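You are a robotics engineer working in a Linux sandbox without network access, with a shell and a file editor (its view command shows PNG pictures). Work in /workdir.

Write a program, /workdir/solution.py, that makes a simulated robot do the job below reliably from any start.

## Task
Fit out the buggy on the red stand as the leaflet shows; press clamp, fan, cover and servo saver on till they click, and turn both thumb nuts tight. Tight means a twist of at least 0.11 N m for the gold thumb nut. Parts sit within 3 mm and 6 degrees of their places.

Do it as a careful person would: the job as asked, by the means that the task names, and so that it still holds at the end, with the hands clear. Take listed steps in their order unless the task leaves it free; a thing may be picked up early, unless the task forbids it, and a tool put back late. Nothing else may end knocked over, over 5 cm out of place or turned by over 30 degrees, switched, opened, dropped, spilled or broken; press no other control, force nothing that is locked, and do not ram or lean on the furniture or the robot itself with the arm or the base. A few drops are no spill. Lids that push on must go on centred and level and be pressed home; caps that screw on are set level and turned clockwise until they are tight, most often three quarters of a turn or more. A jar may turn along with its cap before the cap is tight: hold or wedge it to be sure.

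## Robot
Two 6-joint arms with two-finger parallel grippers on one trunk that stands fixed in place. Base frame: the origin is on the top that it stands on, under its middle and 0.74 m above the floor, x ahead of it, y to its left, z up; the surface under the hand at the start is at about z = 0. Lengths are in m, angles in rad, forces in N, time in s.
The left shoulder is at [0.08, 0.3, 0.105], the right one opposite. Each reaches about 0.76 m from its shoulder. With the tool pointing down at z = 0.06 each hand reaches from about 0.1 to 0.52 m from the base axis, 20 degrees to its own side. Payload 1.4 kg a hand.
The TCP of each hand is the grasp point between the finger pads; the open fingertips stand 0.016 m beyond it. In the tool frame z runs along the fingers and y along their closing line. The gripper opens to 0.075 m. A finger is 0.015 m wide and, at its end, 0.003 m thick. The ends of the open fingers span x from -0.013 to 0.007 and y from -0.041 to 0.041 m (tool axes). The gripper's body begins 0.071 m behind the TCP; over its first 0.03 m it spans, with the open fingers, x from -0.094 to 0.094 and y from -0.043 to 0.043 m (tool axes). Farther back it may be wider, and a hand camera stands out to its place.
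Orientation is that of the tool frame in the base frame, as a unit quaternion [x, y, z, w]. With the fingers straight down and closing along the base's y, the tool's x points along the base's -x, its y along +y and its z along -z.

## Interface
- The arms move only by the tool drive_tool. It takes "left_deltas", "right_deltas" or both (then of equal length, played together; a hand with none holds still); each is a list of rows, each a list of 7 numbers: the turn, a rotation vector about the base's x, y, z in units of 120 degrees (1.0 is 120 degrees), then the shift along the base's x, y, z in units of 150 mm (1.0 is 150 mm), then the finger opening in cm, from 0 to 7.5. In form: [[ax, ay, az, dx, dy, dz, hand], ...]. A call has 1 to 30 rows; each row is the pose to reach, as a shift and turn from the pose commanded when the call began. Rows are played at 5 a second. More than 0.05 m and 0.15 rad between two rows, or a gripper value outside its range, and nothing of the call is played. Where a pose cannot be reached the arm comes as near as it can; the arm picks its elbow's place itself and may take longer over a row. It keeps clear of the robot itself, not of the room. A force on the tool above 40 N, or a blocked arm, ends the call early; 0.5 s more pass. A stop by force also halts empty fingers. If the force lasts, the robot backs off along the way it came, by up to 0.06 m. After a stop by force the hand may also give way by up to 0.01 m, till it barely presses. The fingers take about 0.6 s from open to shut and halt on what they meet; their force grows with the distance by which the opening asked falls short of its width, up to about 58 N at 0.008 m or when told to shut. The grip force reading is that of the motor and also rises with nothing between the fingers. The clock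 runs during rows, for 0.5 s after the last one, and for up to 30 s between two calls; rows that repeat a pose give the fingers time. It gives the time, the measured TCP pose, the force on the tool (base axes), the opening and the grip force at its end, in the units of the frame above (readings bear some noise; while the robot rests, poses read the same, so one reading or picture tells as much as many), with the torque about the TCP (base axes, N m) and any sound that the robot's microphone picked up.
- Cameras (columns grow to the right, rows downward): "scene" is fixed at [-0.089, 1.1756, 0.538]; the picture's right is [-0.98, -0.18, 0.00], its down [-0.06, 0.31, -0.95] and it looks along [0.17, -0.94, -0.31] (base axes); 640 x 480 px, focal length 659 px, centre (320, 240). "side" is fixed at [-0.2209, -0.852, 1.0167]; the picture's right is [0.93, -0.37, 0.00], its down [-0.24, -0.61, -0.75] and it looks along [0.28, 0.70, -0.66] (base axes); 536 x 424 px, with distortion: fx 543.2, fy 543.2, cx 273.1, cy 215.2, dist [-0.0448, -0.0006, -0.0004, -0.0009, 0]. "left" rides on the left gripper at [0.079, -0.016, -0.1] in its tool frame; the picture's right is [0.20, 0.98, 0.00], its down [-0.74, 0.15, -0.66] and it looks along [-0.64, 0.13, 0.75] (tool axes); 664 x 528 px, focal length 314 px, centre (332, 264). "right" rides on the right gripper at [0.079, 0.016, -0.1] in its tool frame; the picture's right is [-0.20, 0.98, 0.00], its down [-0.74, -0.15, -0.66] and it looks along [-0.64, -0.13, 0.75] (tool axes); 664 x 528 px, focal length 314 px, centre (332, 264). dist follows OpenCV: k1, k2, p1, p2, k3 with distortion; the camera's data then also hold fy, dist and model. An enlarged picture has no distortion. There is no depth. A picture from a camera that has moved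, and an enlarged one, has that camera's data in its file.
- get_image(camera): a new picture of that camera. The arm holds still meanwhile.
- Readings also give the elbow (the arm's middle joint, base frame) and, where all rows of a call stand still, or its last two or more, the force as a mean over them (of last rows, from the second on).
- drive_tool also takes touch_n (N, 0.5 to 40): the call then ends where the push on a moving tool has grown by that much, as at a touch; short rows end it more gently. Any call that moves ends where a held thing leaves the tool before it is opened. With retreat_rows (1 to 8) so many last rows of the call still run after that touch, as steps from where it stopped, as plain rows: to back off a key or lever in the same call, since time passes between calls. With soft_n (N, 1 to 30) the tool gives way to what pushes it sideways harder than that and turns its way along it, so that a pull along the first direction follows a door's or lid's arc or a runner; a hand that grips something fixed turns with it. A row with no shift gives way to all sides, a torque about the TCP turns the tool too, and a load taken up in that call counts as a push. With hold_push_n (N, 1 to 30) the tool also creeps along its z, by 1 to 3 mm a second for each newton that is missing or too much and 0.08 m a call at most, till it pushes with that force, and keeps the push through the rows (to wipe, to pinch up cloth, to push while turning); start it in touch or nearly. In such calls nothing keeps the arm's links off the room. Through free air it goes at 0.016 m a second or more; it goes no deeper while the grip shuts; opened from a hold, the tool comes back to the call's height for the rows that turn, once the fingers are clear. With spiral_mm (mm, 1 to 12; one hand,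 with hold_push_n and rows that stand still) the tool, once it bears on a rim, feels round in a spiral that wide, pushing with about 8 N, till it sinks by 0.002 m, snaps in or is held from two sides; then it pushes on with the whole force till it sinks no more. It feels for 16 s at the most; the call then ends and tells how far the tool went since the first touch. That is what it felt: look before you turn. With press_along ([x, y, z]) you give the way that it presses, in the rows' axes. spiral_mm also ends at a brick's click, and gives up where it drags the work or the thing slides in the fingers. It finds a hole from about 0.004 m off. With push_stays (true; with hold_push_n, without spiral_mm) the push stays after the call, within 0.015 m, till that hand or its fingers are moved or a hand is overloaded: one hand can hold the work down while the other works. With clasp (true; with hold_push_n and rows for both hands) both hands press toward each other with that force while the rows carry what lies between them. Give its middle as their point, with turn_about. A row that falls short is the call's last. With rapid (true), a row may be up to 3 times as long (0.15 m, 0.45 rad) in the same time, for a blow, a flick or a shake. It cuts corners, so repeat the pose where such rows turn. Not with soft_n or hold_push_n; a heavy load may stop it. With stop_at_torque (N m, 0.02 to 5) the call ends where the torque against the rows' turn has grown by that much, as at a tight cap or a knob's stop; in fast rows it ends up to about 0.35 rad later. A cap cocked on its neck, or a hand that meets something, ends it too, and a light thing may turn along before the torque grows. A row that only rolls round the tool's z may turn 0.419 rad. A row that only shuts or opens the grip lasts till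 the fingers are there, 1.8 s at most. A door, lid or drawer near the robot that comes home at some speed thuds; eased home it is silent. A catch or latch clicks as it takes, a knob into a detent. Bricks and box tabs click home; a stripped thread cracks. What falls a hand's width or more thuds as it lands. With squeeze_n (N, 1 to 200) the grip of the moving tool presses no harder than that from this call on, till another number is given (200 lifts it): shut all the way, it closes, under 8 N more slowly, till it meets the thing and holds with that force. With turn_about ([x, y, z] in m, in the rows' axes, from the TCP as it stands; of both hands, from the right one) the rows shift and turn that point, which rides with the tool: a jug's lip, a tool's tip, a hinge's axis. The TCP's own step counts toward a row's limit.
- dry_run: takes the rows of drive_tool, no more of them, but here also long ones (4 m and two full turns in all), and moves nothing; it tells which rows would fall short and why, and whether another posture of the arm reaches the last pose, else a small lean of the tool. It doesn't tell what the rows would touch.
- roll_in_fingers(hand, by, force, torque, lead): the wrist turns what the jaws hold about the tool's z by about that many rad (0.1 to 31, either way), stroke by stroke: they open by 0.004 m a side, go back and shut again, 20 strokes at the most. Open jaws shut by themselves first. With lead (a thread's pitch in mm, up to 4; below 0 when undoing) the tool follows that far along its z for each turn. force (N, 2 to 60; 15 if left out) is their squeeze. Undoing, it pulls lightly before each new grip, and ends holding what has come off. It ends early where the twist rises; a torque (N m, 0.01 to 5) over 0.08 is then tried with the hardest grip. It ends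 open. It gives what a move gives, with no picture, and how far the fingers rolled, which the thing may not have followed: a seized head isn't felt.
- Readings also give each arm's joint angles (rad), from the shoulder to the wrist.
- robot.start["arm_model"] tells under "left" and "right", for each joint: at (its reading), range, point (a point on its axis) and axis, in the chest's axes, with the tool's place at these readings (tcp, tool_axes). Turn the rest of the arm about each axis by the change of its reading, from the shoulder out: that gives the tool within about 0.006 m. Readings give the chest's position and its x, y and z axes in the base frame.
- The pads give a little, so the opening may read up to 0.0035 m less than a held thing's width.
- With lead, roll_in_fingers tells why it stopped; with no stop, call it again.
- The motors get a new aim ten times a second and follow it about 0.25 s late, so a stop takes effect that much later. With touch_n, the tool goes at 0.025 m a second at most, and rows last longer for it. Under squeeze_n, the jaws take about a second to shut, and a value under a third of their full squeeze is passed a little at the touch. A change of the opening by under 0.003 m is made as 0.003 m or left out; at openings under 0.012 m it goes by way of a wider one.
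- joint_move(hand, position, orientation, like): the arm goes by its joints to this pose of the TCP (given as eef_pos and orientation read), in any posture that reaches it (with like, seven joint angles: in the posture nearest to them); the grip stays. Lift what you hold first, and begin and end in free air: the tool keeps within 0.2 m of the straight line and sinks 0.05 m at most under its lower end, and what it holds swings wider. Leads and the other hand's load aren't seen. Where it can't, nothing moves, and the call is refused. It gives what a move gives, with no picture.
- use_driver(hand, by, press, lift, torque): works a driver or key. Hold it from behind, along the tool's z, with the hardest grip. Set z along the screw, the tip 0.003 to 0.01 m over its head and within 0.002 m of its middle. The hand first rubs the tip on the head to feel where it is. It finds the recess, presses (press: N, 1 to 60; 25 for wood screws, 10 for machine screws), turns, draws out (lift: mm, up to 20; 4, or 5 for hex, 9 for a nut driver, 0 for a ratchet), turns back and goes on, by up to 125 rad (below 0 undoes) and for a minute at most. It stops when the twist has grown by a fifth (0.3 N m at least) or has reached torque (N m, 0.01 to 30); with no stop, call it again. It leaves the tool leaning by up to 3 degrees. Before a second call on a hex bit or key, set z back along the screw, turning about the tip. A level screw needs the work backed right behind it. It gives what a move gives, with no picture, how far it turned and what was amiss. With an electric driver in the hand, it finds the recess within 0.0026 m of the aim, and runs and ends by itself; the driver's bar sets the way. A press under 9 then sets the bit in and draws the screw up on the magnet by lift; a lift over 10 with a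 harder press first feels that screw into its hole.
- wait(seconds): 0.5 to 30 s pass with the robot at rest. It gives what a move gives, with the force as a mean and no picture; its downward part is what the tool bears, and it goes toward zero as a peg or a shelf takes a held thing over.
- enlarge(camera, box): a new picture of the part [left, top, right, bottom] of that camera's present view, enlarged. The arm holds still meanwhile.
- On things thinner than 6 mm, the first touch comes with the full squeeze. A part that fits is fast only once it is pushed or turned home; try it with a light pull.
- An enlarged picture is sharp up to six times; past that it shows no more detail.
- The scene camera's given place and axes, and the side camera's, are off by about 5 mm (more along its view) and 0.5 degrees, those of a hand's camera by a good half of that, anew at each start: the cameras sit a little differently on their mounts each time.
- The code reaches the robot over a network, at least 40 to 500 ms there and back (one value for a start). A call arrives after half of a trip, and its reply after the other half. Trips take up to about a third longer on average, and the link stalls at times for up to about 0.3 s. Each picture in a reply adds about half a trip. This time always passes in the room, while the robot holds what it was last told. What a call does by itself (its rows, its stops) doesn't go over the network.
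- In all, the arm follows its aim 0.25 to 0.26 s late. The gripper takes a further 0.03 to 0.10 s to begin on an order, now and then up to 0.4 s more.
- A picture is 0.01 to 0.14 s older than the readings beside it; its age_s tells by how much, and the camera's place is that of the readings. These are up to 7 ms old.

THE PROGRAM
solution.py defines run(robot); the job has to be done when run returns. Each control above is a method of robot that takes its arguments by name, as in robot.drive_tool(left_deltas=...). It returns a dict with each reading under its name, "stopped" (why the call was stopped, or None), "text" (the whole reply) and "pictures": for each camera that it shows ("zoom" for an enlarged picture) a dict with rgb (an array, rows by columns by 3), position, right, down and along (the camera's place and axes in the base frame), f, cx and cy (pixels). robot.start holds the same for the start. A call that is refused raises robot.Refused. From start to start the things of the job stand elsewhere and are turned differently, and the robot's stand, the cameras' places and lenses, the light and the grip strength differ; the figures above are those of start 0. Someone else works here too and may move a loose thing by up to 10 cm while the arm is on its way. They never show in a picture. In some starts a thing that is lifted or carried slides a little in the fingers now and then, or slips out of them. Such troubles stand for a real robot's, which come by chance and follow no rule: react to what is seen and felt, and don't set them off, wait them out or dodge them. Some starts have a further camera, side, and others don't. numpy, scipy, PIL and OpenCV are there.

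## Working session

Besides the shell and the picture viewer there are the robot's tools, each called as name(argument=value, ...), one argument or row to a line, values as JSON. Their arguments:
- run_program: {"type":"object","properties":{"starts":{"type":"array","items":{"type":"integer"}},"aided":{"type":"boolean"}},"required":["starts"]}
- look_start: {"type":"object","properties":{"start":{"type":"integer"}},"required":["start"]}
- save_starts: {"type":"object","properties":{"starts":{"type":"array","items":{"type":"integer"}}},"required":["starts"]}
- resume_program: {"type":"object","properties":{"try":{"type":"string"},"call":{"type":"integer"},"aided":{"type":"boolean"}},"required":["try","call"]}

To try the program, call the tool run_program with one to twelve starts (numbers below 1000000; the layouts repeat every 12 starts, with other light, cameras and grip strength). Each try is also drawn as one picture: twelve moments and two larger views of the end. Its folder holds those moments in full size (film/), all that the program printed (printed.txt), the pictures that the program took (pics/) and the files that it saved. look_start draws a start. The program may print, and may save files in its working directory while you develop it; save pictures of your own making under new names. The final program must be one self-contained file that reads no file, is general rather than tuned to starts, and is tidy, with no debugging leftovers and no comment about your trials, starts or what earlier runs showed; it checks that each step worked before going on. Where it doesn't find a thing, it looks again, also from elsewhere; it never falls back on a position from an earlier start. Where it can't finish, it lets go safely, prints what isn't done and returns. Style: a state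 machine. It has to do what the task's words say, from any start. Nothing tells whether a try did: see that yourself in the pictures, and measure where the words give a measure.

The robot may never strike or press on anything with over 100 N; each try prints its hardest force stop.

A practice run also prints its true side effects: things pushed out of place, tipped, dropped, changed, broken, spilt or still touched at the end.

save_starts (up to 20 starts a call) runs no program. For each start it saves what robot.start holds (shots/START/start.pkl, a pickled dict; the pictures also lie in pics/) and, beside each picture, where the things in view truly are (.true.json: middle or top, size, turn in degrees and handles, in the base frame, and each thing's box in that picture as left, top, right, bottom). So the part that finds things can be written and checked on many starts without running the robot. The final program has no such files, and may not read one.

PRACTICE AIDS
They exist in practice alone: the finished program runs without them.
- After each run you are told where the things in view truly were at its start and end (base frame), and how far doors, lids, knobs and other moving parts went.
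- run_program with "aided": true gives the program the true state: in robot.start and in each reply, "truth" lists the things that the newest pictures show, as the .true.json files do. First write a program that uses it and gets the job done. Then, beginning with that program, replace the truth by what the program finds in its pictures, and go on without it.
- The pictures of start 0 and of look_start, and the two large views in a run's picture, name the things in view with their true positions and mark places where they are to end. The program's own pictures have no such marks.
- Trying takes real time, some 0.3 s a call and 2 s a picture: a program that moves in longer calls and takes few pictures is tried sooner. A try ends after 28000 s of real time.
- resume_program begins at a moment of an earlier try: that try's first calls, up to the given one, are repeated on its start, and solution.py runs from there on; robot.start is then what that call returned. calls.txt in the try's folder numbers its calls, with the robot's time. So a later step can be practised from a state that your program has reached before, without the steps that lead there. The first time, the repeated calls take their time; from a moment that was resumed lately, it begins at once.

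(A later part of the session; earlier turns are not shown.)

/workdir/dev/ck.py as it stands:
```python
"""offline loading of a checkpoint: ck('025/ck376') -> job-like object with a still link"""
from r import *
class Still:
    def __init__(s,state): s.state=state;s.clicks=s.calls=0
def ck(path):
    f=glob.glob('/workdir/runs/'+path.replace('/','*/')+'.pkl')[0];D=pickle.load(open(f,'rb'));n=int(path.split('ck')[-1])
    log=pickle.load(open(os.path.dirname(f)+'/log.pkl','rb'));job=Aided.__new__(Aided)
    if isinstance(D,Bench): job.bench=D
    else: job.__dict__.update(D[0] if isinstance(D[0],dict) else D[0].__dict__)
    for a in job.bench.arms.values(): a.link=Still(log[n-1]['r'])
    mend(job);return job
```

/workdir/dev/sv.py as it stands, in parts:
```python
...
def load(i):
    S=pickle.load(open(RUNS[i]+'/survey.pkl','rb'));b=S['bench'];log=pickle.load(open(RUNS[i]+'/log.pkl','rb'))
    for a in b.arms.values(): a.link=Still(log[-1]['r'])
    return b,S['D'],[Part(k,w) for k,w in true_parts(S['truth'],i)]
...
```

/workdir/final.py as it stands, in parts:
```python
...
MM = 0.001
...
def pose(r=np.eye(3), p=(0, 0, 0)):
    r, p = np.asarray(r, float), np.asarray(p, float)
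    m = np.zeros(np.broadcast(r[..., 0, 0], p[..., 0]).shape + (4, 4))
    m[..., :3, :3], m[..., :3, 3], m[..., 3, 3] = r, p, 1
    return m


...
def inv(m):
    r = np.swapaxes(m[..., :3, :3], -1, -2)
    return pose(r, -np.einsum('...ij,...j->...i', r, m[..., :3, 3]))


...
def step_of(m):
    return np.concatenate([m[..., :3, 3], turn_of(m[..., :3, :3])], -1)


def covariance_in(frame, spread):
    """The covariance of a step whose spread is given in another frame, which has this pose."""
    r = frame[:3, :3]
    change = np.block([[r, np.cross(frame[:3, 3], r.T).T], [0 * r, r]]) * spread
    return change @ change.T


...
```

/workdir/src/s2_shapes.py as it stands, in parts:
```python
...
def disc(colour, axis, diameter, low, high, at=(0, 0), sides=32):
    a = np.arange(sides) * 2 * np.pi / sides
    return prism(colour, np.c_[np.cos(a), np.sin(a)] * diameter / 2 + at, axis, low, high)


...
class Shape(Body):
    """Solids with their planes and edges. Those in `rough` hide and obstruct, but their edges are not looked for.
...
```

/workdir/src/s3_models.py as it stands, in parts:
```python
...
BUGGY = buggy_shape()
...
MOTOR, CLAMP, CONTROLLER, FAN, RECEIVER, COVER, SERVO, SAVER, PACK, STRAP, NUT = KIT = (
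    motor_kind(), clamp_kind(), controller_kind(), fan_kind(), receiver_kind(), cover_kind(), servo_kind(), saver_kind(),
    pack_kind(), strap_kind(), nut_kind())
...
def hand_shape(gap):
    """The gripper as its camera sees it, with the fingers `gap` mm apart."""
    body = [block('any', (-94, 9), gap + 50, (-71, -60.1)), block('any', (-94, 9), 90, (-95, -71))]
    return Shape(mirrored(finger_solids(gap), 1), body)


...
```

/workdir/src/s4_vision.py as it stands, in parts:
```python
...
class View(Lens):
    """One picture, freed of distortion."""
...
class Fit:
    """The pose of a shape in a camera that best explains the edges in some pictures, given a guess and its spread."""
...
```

View /workdir/pics/a.png

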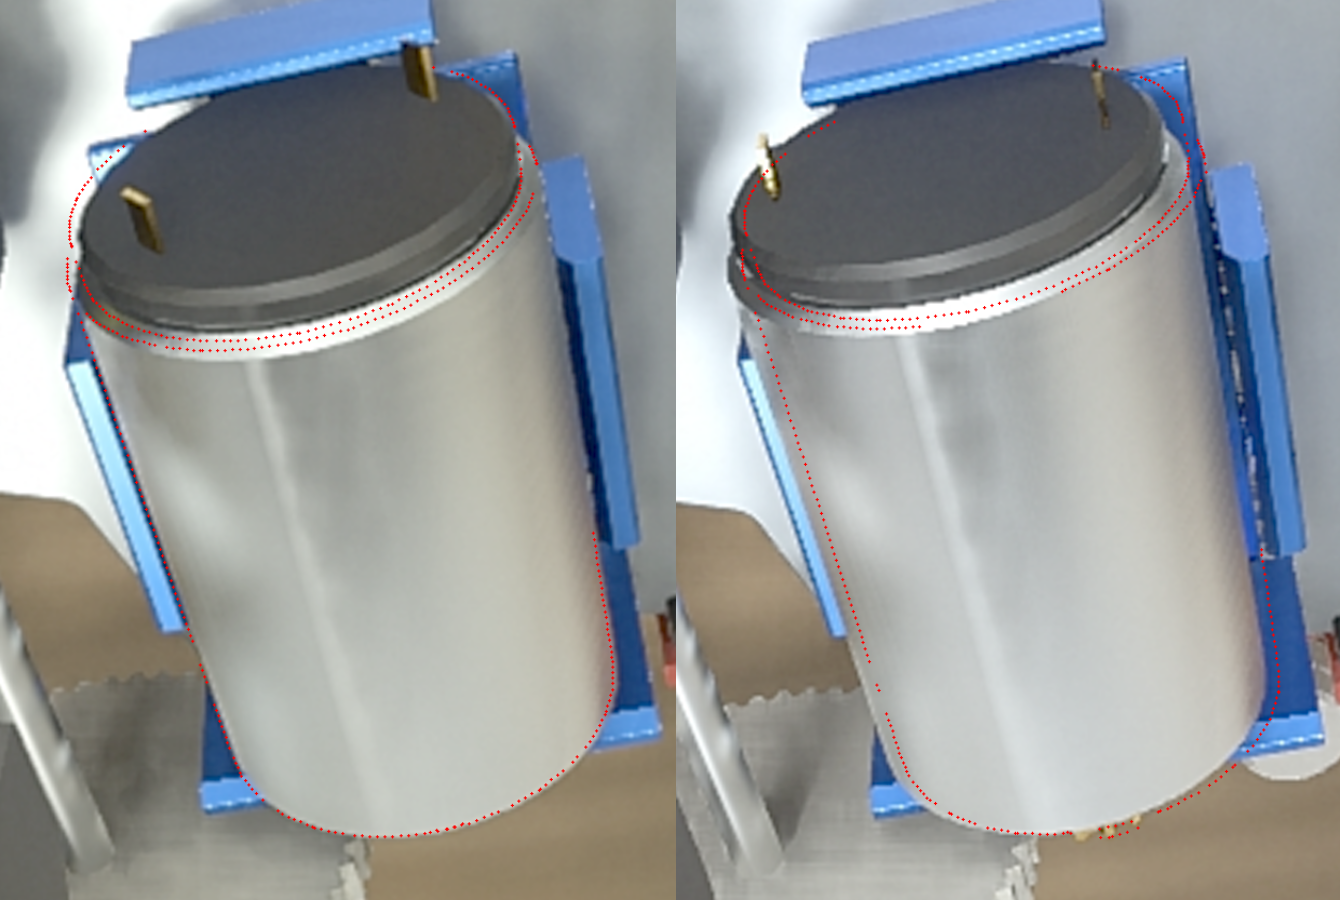

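```bash
cd /workdir; grep -n "^def rounded" -A9 src/s2_shapes.py; sed -n 114,128p src/s2_shapes.py; cat > dev/z6.py <<'E'
from ck import *
D=pickle.load(open('/tmp/motor.pkl','rb'));seat=MOTOR.seats[0];V=[(View(P),cam,[(BUGGY,inv(cam)),(hand_shape(round(gap/MM)),inv(mount))]) for n,P,cam,mount,gap in D]
axis=(0,18)
def cham(c,d,lo,hi,e,e2): return c,np.vstack([disc(c,0,d,lo+e,hi-e2,axis)[1],disc(c,0,d-2*e,lo,lo+e,axis)[1],disc(c,0,d-2*e2,hi-e2,hi,axis)[1]])
def shape(p):
    d,rear,front,e,bd,br,be=p
    return Shape([cham('silver',d,rear,front,e,e),cham('black',bd,br,rear+be,be,be),disc('silver',0,11.5,front,28.5,axis,16),disc('gold',0,12,31.2,36.8,axis,16)],[disc('any',0,3,28.5,31.2,axis,8)])
def ev(p,spread,show=False):
    S=shape(p);R=[];O=[];sc=[]
    for v,cam,oth in V:
        f=Fit([v],S,inv(cam)@seat,covariance_in(pose(p=S.middle),spread),oth,(v.f*.015,8,4),None,True)
        o,m,w=f.matches[0];R.append(np.mean(1-np.exp(-(m/1.2)**2)*(w>.05)));O.append(step_of(inv(seat)@cam@f.where)*(1000,1000,1000,57.3,57.3,57.3));sc.append(f.score)
    if show: print(np.round(p,2),round(np.mean(R),3),'score',np.round(np.mean(sc),2),np.mean(O,0).round(2),np.std(O,0).round(2))
    return np.mean(R)+.02*np.mean(O,0)[0]**2
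tight=[.001,.001,.0002,.001,.001,.02];loose=[.002]*3+[.02,.02,.06]
p=np.array([36,-23.9,25.2,1.2,33.5,-26.9,.8]);best=ev(p,tight,True);ev(p,loose,True)
for step in (.4,.2,.2,.1):
    for k in range(7):
        for s in (step,-step):
            while True:
                q=p.copy();q[k]+=s;c=ev(q,tight)
                if c<best-1e-4: p,best=q,c
                else: break
    ev(p,tight,True);ev(p,loose,True)
E
time python dev/z6.py
```

```text
29:def rounded(colour, x, y, z, radius):
30-    """A box with rounded edges."""
31-    corners = block(colour, x, y, z)[1]
32-    outward = np.sign(corners - corners.mean(0))
33-    ways = unit(list(itertools.product((0, 1), repeat=3))[1:])
34-    return colour, np.vstack([corners + outward * radius * (way - 1) for way in ways])
35-
36-
37-def disc(colour, axis, diameter, low, high, at=(0, 0), sides=32):
38-    a = np.arange(sides) * 2 * np.pi / sides
                    pair = hull.equations[[face, other], :3]
                    if other > face and pair[0] @ pair[1] < 0.99999:
                        edges.append(np.delete(hull.simplices[face], k) + first)
                        normals.append(pair)
            first += len(corners)
        self.edges, self.normals = np.array(edges, int).reshape(-1, 2), np.array(normals).reshape(-1, 2, 3)
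        self.sharp = (self.normals[:, 0] * self.normals[:, 1]).sum(1) < 0.8

    def cast(self, eye, rays):
        """For unit rays (columns) from a point: the inverse distance to the first solid (0 for none), its index and normal."""
        offsets = self.centres - eye
        tangents = np.sqrt(np.maximum(norm(offsets) ** 2 - self.radii ** 2, 0), dtype=np.float32)
        touched = np.float32(offsets) @ rays > tangents[:, None]
        touched[norm(offsets) < self.radii] = True
        nearness, index, normal = np.zeros(rays.shape[1]), np.zeros(rays.shape[1], int), np.zeros((rays.shape[1], 3))
[ 36.  -23.9  25.2   1.2  33.5 -26.9   0.8] 0.34 score 0.81 [ 0.3  -0.21 -0.06  0.   -0.02 -0.02] [0.19 0.61 0.05 0.   0.   0.43]
[ 36.  -23.9  25.2   1.2  33.5 -26.9   0.8] 0.236 score 0.88 [ 1.03 -0.2  -0.1   0.08 -1.    0.03] [0.22 0.62 0.42 0.08 0.17 0.45]
[ 36.  -24.3  25.6   1.2  33.1 -27.3   1.2] 0.206 score 0.91 [ 0.69 -0.2  -0.12  0.    0.01 -0.18] [0.18 0.62 0.08 0.   0.01 0.4 ]
[ 36.  -24.3  25.6   1.2  33.1 -27.3   1.2] 0.179 score 0.92 [ 0.76 -0.22 -0.42  0.02  0.14 -0.18] [0.16 0.61 0.26 0.05 0.13 0.42]
[ 35.8 -24.1  25.8   1.2  33.1 -27.3   1.2] 0.178 score 0.92 [ 0.52 -0.2  -0.06 -0.   -0.   -0.14] [0.19 0.63 0.08 0.   0.01 0.42]
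[ 35.8 -24.1  25.8   1.2  33.1 -27.3   1.2] 0.163 score 0.92 [ 0.7  -0.23 -0.3  -0.02 -0.12 -0.12] [0.2  0.62 0.27 0.06 0.15 0.42]
[ 35.8 -24.1  25.8   1.2  33.1 -27.3   1.2] 0.178 score 0.92 [ 0.52 -0.2  -0.06 -0.   -0.   -0.14] [0.19 0.63 0.08 0.   0.01 0.42]
[ 35.8 -24.1  25.8   1.2  33.1 -27.3   1.2] 0.163 score 0.92 [ 0.7  -0.23 -0.3  -0.02 -0.12 -0.12] [0.2  0.62 0.27 0.06 0.15 0.42]
[ 35.7 -24.1  25.8   1.2  33.1 -27.2   1.1] 0.174 score 0.92 [ 0.5  -0.2  -0.   -0.   -0.   -0.11] [0.19 0.62 0.08 0.   0.01 0.42]
[ 35.7 -24.1  25.8   1.2  33.1 -27.2   1.1] 0.167 score 0.92 [ 0.59 -0.22 -0.07 -0.03 -0.1  -0.11] [0.2  0.62 0.29 0.06 0.14 0.42]
real	0m22.124s
user	0m42.616s
sys	0m0.153s
```

```bash
cd /workdir && ls && ls dev && cat dev/z6.py && grep -n "def motor_kind" -A45 src/s3_models.py
```

```text
bak
dev
final.py
pics
runs
shots
solution.py
src
start0
__pycache__
b1.py
b2.py
b3.py
both.sh
build.py
c1.py
c2.py
c3.py
c4.pkl
c4.py
c5.pkl
c5.py
c6.pkl
c7.pkl
c7_old.pkl
ck.py
d1.py
d10.pkl
d10.py
d11.py
d2.py
d3.py
d4.py
d5.py
d6.py
d7.py
d8.py
d9.py
dry.py
e1.py
e2.py
e3.py
e4.py
ed.py
f1.py
g1.py
g1.txt
g1a.txt
g1b.txt
g2.py
g3.py
g4.py
g5.py
g6.py
g7.py
h1.py
h2.py
h3.py
h4.py
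h5.py
h6.py
h7.py
h8.py
k1.py
l.py
layouts.py
lib0.py
m.py
mont.py
o1.py
o2.py
o3.py
p0.py
p1.py
p2.py
p3.py
p4.py
pl.py
r.py
s1.py
st.py
sv.py
t2.py
tj.py
tools.py
tr.sh
truths.py
tum.py
u1.py
u2.py
u3.py
w1.py
x.py
y.py
z1.py
z2.py
z3.py
z4.py
z5.py
z6.py
from ck import *
D=pickle.load(open('/tmp/motor.pkl','rb'));seat=MOTOR.seats[0];V=[(View(P),cam,[(BUGGY,inv(cam)),(hand_shape(round(gap/MM)),inv(mount))]) for n,P,cam,mount,gap in D]
axis=(0,18)
def cham(c,d,lo,hi,e,e2): return c,np.vstack([disc(c,0,d,lo+e,hi-e2,axis)[1],disc(c,0,d-2*e,lo,lo+e,axis)[1],disc(c,0,d-2*e2,hi-e2,hi,axis)[1]])
def shape(p):
    d,rear,front,e,bd,br,be=p
    return Shape([cham('silver',d,rear,front,e,e),cham('black',bd,br,rear+be,be,be),disc('silver',0,11.5,front,28.5,axis,16),disc('gold',0,12,31.2,36.8,axis,16)],[disc('any',0,3,28.5,31.2,axis,8)])
def ev(p,spread,show=False):
    S=shape(p);R=[];O=[];sc=[]
    for v,cam,oth in V:
        f=Fit([v],S,inv(cam)@seat,covariance_in(pose(p=S.middle),spread),oth,(v.f*.015,8,4),None,True)
        o,m,w=f.matches[0];R.append(np.mean(1-np.exp(-(m/1.2)**2)*(w>.05)));O.append(step_of(inv(seat)@cam@f.where)*(1000,1000,1000,57.3,57.3,57.3));sc.append(f.score)
    if show: print(np.round(p,2),round(np.mean(R),3),'score',np.round(np.mean(sc),2),np.mean(O,0).round(2),np.std(O,0).round(2))
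    return np.mean(R)+.02*np.mean(O,0)[0]**2
tight=[.001,.001,.0002,.001,.001,.02];loose=[.002]*3+[.02,.02,.06]
p=np.array([36,-23.9,25.2,1.2,33.5,-26.9,.8]);best=ev(p,tight,True);ev(p,loose,True)
for step in (.4,.2,.2,.1):
    for k in range(7):
        for s in (step,-step):
            while True:
                q=p.copy();q[k]+=s;c=ev(q,tight)
                if c<best-1e-4: p,best=q,c
                else: break
    ev(p,tight,True);ev(p,loose,True)
86:def motor_kind():
87-    axis = (0, 18)
88-    solids = [disc('silver', 0, 36, -23.4, 25, axis), disc('black', 0, 33.7, -26.4, -23.4, axis),
89-              disc('silver', 0, 11.5, 25, 28.5, axis, 16), disc('gold', 0, 12, 31.2, 36.8, axis, 16)]
90-    shape = Shape(solids, [disc('any', 0, 3, 28.5, 31.2, axis, 8)], 0.99)
91-    return Kind('motor', shape, [(29, -68, 44.5)], [(90, 36, spots((0, -10, 10, -19, 20), [0], [13]))], 9, 23,
92-                weight=1.6, drop=2.5, sides=[-X])
93-
94-
95-def clamp_kind():
96-    angles = np.linspace(0, np.pi / 2, 6)
97-    half = [prism('red', [(r * np.cos(a), 3 + r * np.sin(a)) for r in (18.4, 21.9) for a in pair], 0, -12.9, 12.9)
98-            for pair in zip(angles, angles[1:])] + [block('red', 25.8, (18.4, 21.9), (0, 3))]
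99-    fins = [block('red', 25.8, (y - 0.8, y + 0.8), (4 + np.sqrt(18.4 ** 2 - y ** 2), 33.7)) for y in range(-15, 16, 5)]
100-    grips = [(0, 25.8, spots([0], [0], [25])), (90, 43.8, spots((0, -5, 5), [0], (3.5, 6.5)))]
101-    return Kind('clamp', Shape(mirrored(half, 1) + fins), [(30, -68, 59.5)], grips, 3, 21, 2, button=(0, 0, 33.7),
102-                sides=[-X, X, Z, Y + 0.21 * Z, -Y + 0.21 * Z], pinches=[(None, 33.7, [(0, 16.5, 16.85)])])
103-
104-
105-def controller_kind():
106-    grooves = [block('groove', 29, (k * 3.66 - 1.21, k * 3.66 + 1.21), (19, 19.7)) for k in range(-3, 4)]
107-    solids = [rounded('black', 34, 34, (0, 11.8), 0.6), block('orange', 34, 34, (11.8, 19.65)), *grooves,
108-              *tray('orange', 0, 0, 29, 29, (19.65, 22.85), 1.8)]
109-    grips = [(0, 34, spots([0], (0, -11, 11), (9, 5))), (90, 34, spots((0, -11, 11), [0], (9, 5)))]
110-    return Kind('speed controller', Shape(solids, looks=0.991), [(32, -17, DECK)], grips, 4, turns=2, corner=(17, 17),
111-                weight=0.5, sides=[Z, X, -X, Y, -Y])
112-
113-
114-def fan_kind():
115-    shape = Shape([rounded('black', 28, 28, (0, 11.1), 1), disc('white', 2, 9.2, 10.8, 11.15, sides=20)], looks=0.985)
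116-    grips = [(0, 28, spots([0], (0, -9, 9), [6]))]
117-    return Kind('fan', shape, [(32, -17, DECK + 19.7)], grips, 3.2, turns=4, corner=(14, 14), button=(0, 0, 11),
118-                base='speed controller', sides=[Z, Y, -Y])
119-
120-
121-def receiver_kind():
122-    shape = Shape([rounded('purple', 36, 24, (0, 16), 0.9), block('white', (-16.1, 5), 20.2, (15.5, 16.1)),
123-                   block('black', (7.5, 15.5), 19, (15.5, 16.1))], looks=0.992)
124-    grips = [(0, 36, spots([0], (0, -7, 7), (7, 5))), (90, 24, spots((0, -12, 12), [0], (7, 5)))]
125-    return Kind('receiver', shape, [(32, 31, DECK)], grips, 4, corner=(18, 12), sides=[Z, X, -X, Y, -Y])
126-
127-
128-def cover_kind():
129-    grips = [(0, 45.6, spots([0], (0, -11, 11), [7])), (90, 33.6, spots((0, -16, 16), [0], [7]))]
130-    shape = Shape([rounded('clear', 45.4, 33.4, (0, 19), 1.2)])
131-    return Kind('cover', shape, [(32, 31, DECK)], grips, 7.5, 16, 2, (-21, -15), (0, 0, 19), sides=[Z, X, -X, Y, -Y])
```

```bash
cd /workdir && wc -l src/*.py && cat src/s2_shapes.py
```

```text
    17 src/devlog.py
    31 src/devtruth.py
   289 src/s10_finder.py
   290 src/s11_job.py
   184 src/s1_geometry.py
   194 src/s2_shapes.py
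   236 src/s3_models.py
   356 src/s4_vision.py
   204 src/s5_planning.py
   292 src/s6_arm.py
   583 src/s7_grasps.py
   155 src/s8_sighting.py
   368 src/s9_handling.py
  3199 total
from s1_geometry import *  # DEV

# ----------------------------------------------------------------------------------------------------------------------
# Shapes: unions of coloured convex solids, given in mm
# ----------------------------------------------------------------------------------------------------------------------
COLOURS = {
    'wood': (120, 95, 62), 'plate': (118, 126, 130), 'black': (24, 24, 25), 'hand': (42, 42, 42),
    'blue': (25, 72, 150), 'stand': (150, 52, 42), 'red': (120, 18, 14), 'orange': (165, 68, 14),
    'purple': (66, 30, 104), 'gold': (150, 108, 26), 'yellow': (130, 122, 14), 'white': (190, 190, 186),
    'silver': (120, 120, 118), 'clear': (140, 135, 125), 'band': (120, 30, 12), 'label': (170, 60, 55),
    'groove': (100, 22, 4), 'any': (0, 0, 0), 'backdrop': (90, 95, 100),
}
COLOUR_NAMES = list(COLOURS)
FIELD_REACH = 0.08


def prism(colour, outline, axis, low, high):
    """A convex outline drawn out along an axis; the outline's coordinates are the other two, in their order."""
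    outline = np.array(outline, float)
    return colour, np.vstack([np.insert(outline, axis, end, axis=1) for end in (low, high)])


def block(colour, x, y, z):
    """A box; each side is given by its two ends, or by its length where it is centred."""
    x, y, z = [(-s / 2, s / 2) if np.isscalar(s) else s for s in (x, y, z)]
    return prism(colour, [(x[0], y[0]), (x[1], y[0]), (x[1], y[1]), (x[0], y[1])], 2, *z)


def rounded(colour, x, y, z, radius):
    """A box with rounded edges."""
    corners = block(colour, x, y, z)[1]
    outward = np.sign(corners - corners.mean(0))
    ways = unit(list(itertools.product((0, 1), repeat=3))[1:])
    return colour, np.vstack([corners + outward * radius * (way - 1) for way in ways])


def disc(colour, axis, diameter, low, high, at=(0, 0), sides=32):
    a = np.arange(sides) * 2 * np.pi / sides
    return prism(colour, np.c_[np.cos(a), np.sin(a)] * diameter / 2 + at, axis, low, high)


def rod(colour, start, end, diameter):
    along = unit(np.subtract(end, start))
    u = unit(np.cross(along, (0.3, 0.9, 0.2)))
    a = np.arange(14)[:, None] * np.pi / 7
    ring = (np.cos(a) * u + np.sin(a) * np.cross(along, u)) * diameter / 2
    return colour, np.vstack([ring + start, ring + end])


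def ball(colour, diameter, at):
    ways = [way for way in itertools.product(range(-2, 3), repeat=3) if any(way)]
    return colour, unit(ways) * diameter / 2 + at


def tray(colour, x, y, size_x, size_y, z, wall):
    """Four walls round a free rectangle of the given size."""
    a, b = size_x / 2, size_y / 2
    return ([block(colour, (x + s * a, x + s * (a + wall)), (y - b - wall, y + b + wall), z) for s in (-1, 1)]
            + [block(colour, (x - a, x + a), (y + s * b, y + s * (b + wall)), z) for s in (-1, 1)])


def mirrored(solids, axis=0):
    flip = np.where(np.arange(3) == axis, -1, 1)
    return solids + [(colour, corners * flip) for colour, corners in solids]


class Body:
    """Something that takes room. Its field holds the distances to it on a grid: the origin, the step and the values."""

    def distance(self, points):
        """Distance from it of points (columns) in its own frame, up to FIELD_REACH; below zero inside."""
        origin, step, values = self.field
        near = ndimage.map_coordinates(values, (points - origin[:, None]) / step, order=1, mode='nearest')
        outside = np.maximum(np.maximum(self.low[:, None] - points, points - self.high[:, None]), 0)
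        box = np.sqrt((outside * outside).sum(0))
        return np.where(box > np.maximum(near, 0), np.minimum(box, FIELD_REACH), near)


class Relief(Body):
    """Things of unknown shape, given by their heights on a grid."""

    exact, solids = 0, ()

    def __init__(self, origin, step, heights):
        full = heights[..., None] > np.arange(int((heights.max() + FIELD_REACH) / step) + 2) * step + 1e-4
        values = np.float32(ndimage.distance_transform_edt(~full)) - np.float32(0.5)
        self.field = origin, step, np.minimum(values * np.float32(step), FIELD_REACH)
        self.low, self.high = origin, origin + np.array(full.shape) * step
        self.middle = (self.low + self.high) / 2


class Shape(Body):
    """Solids with their planes and edges. Those in `rough` hide and obstruct, but their edges are not looked for.

    Dark things look a little narrower than they are, by the factor `looks`.
    """

    def __init__(self, solids, rough=(), looks=1.0):
        self.exact = len(solids)
        solids = list(solids) + list(rough)
        self.colour = np.array([COLOUR_NAMES.index(colour) for colour, _ in solids])
        self.solids = [np.array(corners, float) * (looks, looks, 1) * MM for _, corners in solids]
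        self.corners = np.vstack(self.solids)
        self.centres = np.array([(c.min(0) + c.max(0)) / 2 for c in self.solids])
        self.radii = np.array([norm(c - m).max() for c, m in zip(self.solids, self.centres)])
        self.low, self.high = self.corners.min(0), self.corners.max(0)
        self.middle, self.radius = (self.low + self.high) / 2, norm(self.high - self.low) / 2
        self.planes, edges, normals, first = [], [], [], 0
        for index, corners in enumerate(self.solids):
            hull = ConvexHull(corners)
            self.planes.append(hull.equations[np.unique(hull.equations.round(5) + 0.0, axis=0, return_index=True)[1]])
            for face, neighbours in enumerate(hull.neighbors if index < self.exact else ()):
                for k, other in enumerate(neighbours):
                    pair = hull.equations[[face, other], :3]
                    if other > face and pair[0] @ pair[1] < 0.99999:
                        edges.append(np.delete(hull.simplices[face], k) + first)
                        normals.append(pair)
            first += len(corners)
        self.edges, self.normals = np.array(edges, int).reshape(-1, 2), np.array(normals).reshape(-1, 2, 3)
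        self.sharp = (self.normals[:, 0] * self.normals[:, 1]).sum(1) < 0.8

    def cast(self, eye, rays):
        """For unit rays (columns) from a point: the inverse distance to the first solid (0 for none), its index and normal."""
        offsets = self.centres - eye
        tangents = np.sqrt(np.maximum(norm(offsets) ** 2 - self.radii ** 2, 0), dtype=np.float32)
        touched = np.float32(offsets) @ rays > tangents[:, None]
        touched[norm(offsets) < self.radii] = True
        nearness, index, normal = np.zeros(rays.shape[1]), np.zeros(rays.shape[1], int), np.zeros((rays.shape[1], 3))
        for k in np.nonzero(touched.any(1))[0]:
            planes, ray = self.planes[k], np.nonzero(touched[k])[0]
            heights = planes[:, :3] @ eye + planes[:, 3] + 1e-9
            front = heights > 0
            crossings = np.float32(planes[:, :3] / -heights[:, None]) @ rays.take(ray, 1)
            if front.any():
                entries = crossings[front]
                entry = entries.min(0)
                hits = np.nonzero(entry > np.maximum(crossings[~front].max(0, initial=0), nearness[ray]))[0]
                ray = ray[hits]
                nearness[ray], index[ray], normal[ray] = entry[hits], k, planes[front, :3][entries[:, hits].argmin(0)]
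        return nearness, index, normal

    def field(self):
        step = max(1.5 * MM, self.radius / 100) if self.exact else 4 * MM
        pad = np.clip(0.4 * self.radius, 0.021, FIELD_REACH)
        origin = self.low - pad
        axes = [np.arange(a, b + pad + step, step, dtype=np.float32) for a, b in zip(origin, self.high)]
        values = np.full([len(a) for a in axes], FIELD_REACH, np.float32)
        for corners, planes in zip(self.solids, self.planes):
            low, high = corners.min(0), corners.max(0)
            part = tuple(slice(*np.searchsorted(a, (u - FIELD_REACH, v + FIELD_REACH))) for a, u, v in zip(axes, low, high))
            grid = np.ix_(*[a[s] for a, s in zip(axes, part)])
            box = np.sqrt(sum(np.float32(np.maximum(np.maximum(u - g, g - v), 0)) ** 2 for g, u, v in zip(grid, low, high)))
            distance = np.where(box > 0, box, np.float32(-1))
            for a, b, c, d in np.float32(planes):
                np.maximum(distance, a * grid[0] + b * grid[1] + (c * grid[2] + d), out=distance)
            np.minimum(values[part], distance, out=values[part])
        return origin, step, values

    def surface(self, spacing):
        """Points all over the outside, with their normals and colours."""
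        found = []
        for corners, colour in zip(self.solids, self.colour):
            hull = ConvexHull(corners)
            for (a, b, c), plane in zip(corners[hull.simplices], hull.equations):
                n = int(max(norm(b - a), norm(c - a), norm(c - b)) / spacing * 1.5) + 1
                u, v = np.array([(i, j) for i in range(n + 1) for j in range(n + 1 - i)]).T[..., None] / n
                points = a + u * (b - a) + v * (c - a)
                found.append(np.c_[points, np.tile(np.r_[plane[:3], colour], (len(points), 1))])
        found = np.vstack(found)
        probes = found[:, :3] + 0.02 * MM * found[:, 3:6]
        for planes in self.planes:
            outside = (probes @ planes[:, :3].T + planes[:, 3]).max(1) > 0
            found, probes = found[outside], probes[outside]
        cells = np.c_[np.floor(found[:, :3] / spacing), np.rint(found[:, 3:6] * 0.8), found[:, 6]]
        order = np.argsort(norm(found[:, :3] / spacing - cells[:, :3] - 0.5))
        found = found[order[np.unique(cells[order], axis=0, return_index=True)[1]]]
        return found[:, :3], found[:, 3:6], found[:, 6].astype(int)


def cast(things, rays):
    """Casts rays from the camera at (shape, pose in the camera) pairs: distance, colour, normal and thing of each hit."""
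    nearness, normal = np.full(len(rays), 1e-6), np.zeros((len(rays), 3))
    colour, thing = np.full(len(rays), COLOUR_NAMES.index('wood')), np.full(len(rays), -1)
    for k, (shape, where) in enumerate(things):
        middle = apply(where, shape.middle)
        near = np.nonzero(middle @ middle - (rays @ middle) ** 2 < shape.radius ** 2)[0]
        if len(near):
            found, index, normals = shape.cast(inv(where)[:3, 3], np.float32(where[:3, :3].T @ rays[near].T))
            nearer = found > nearness[near]
            hit = near[nearer]
            nearness[hit], colour[hit], thing[hit] = found[nearer], shape.colour[index[nearer]], k
            normal[hit] = normals[nearer] @ where[:3, :3].T
    return 1 / nearness, colour, normal, thing
```

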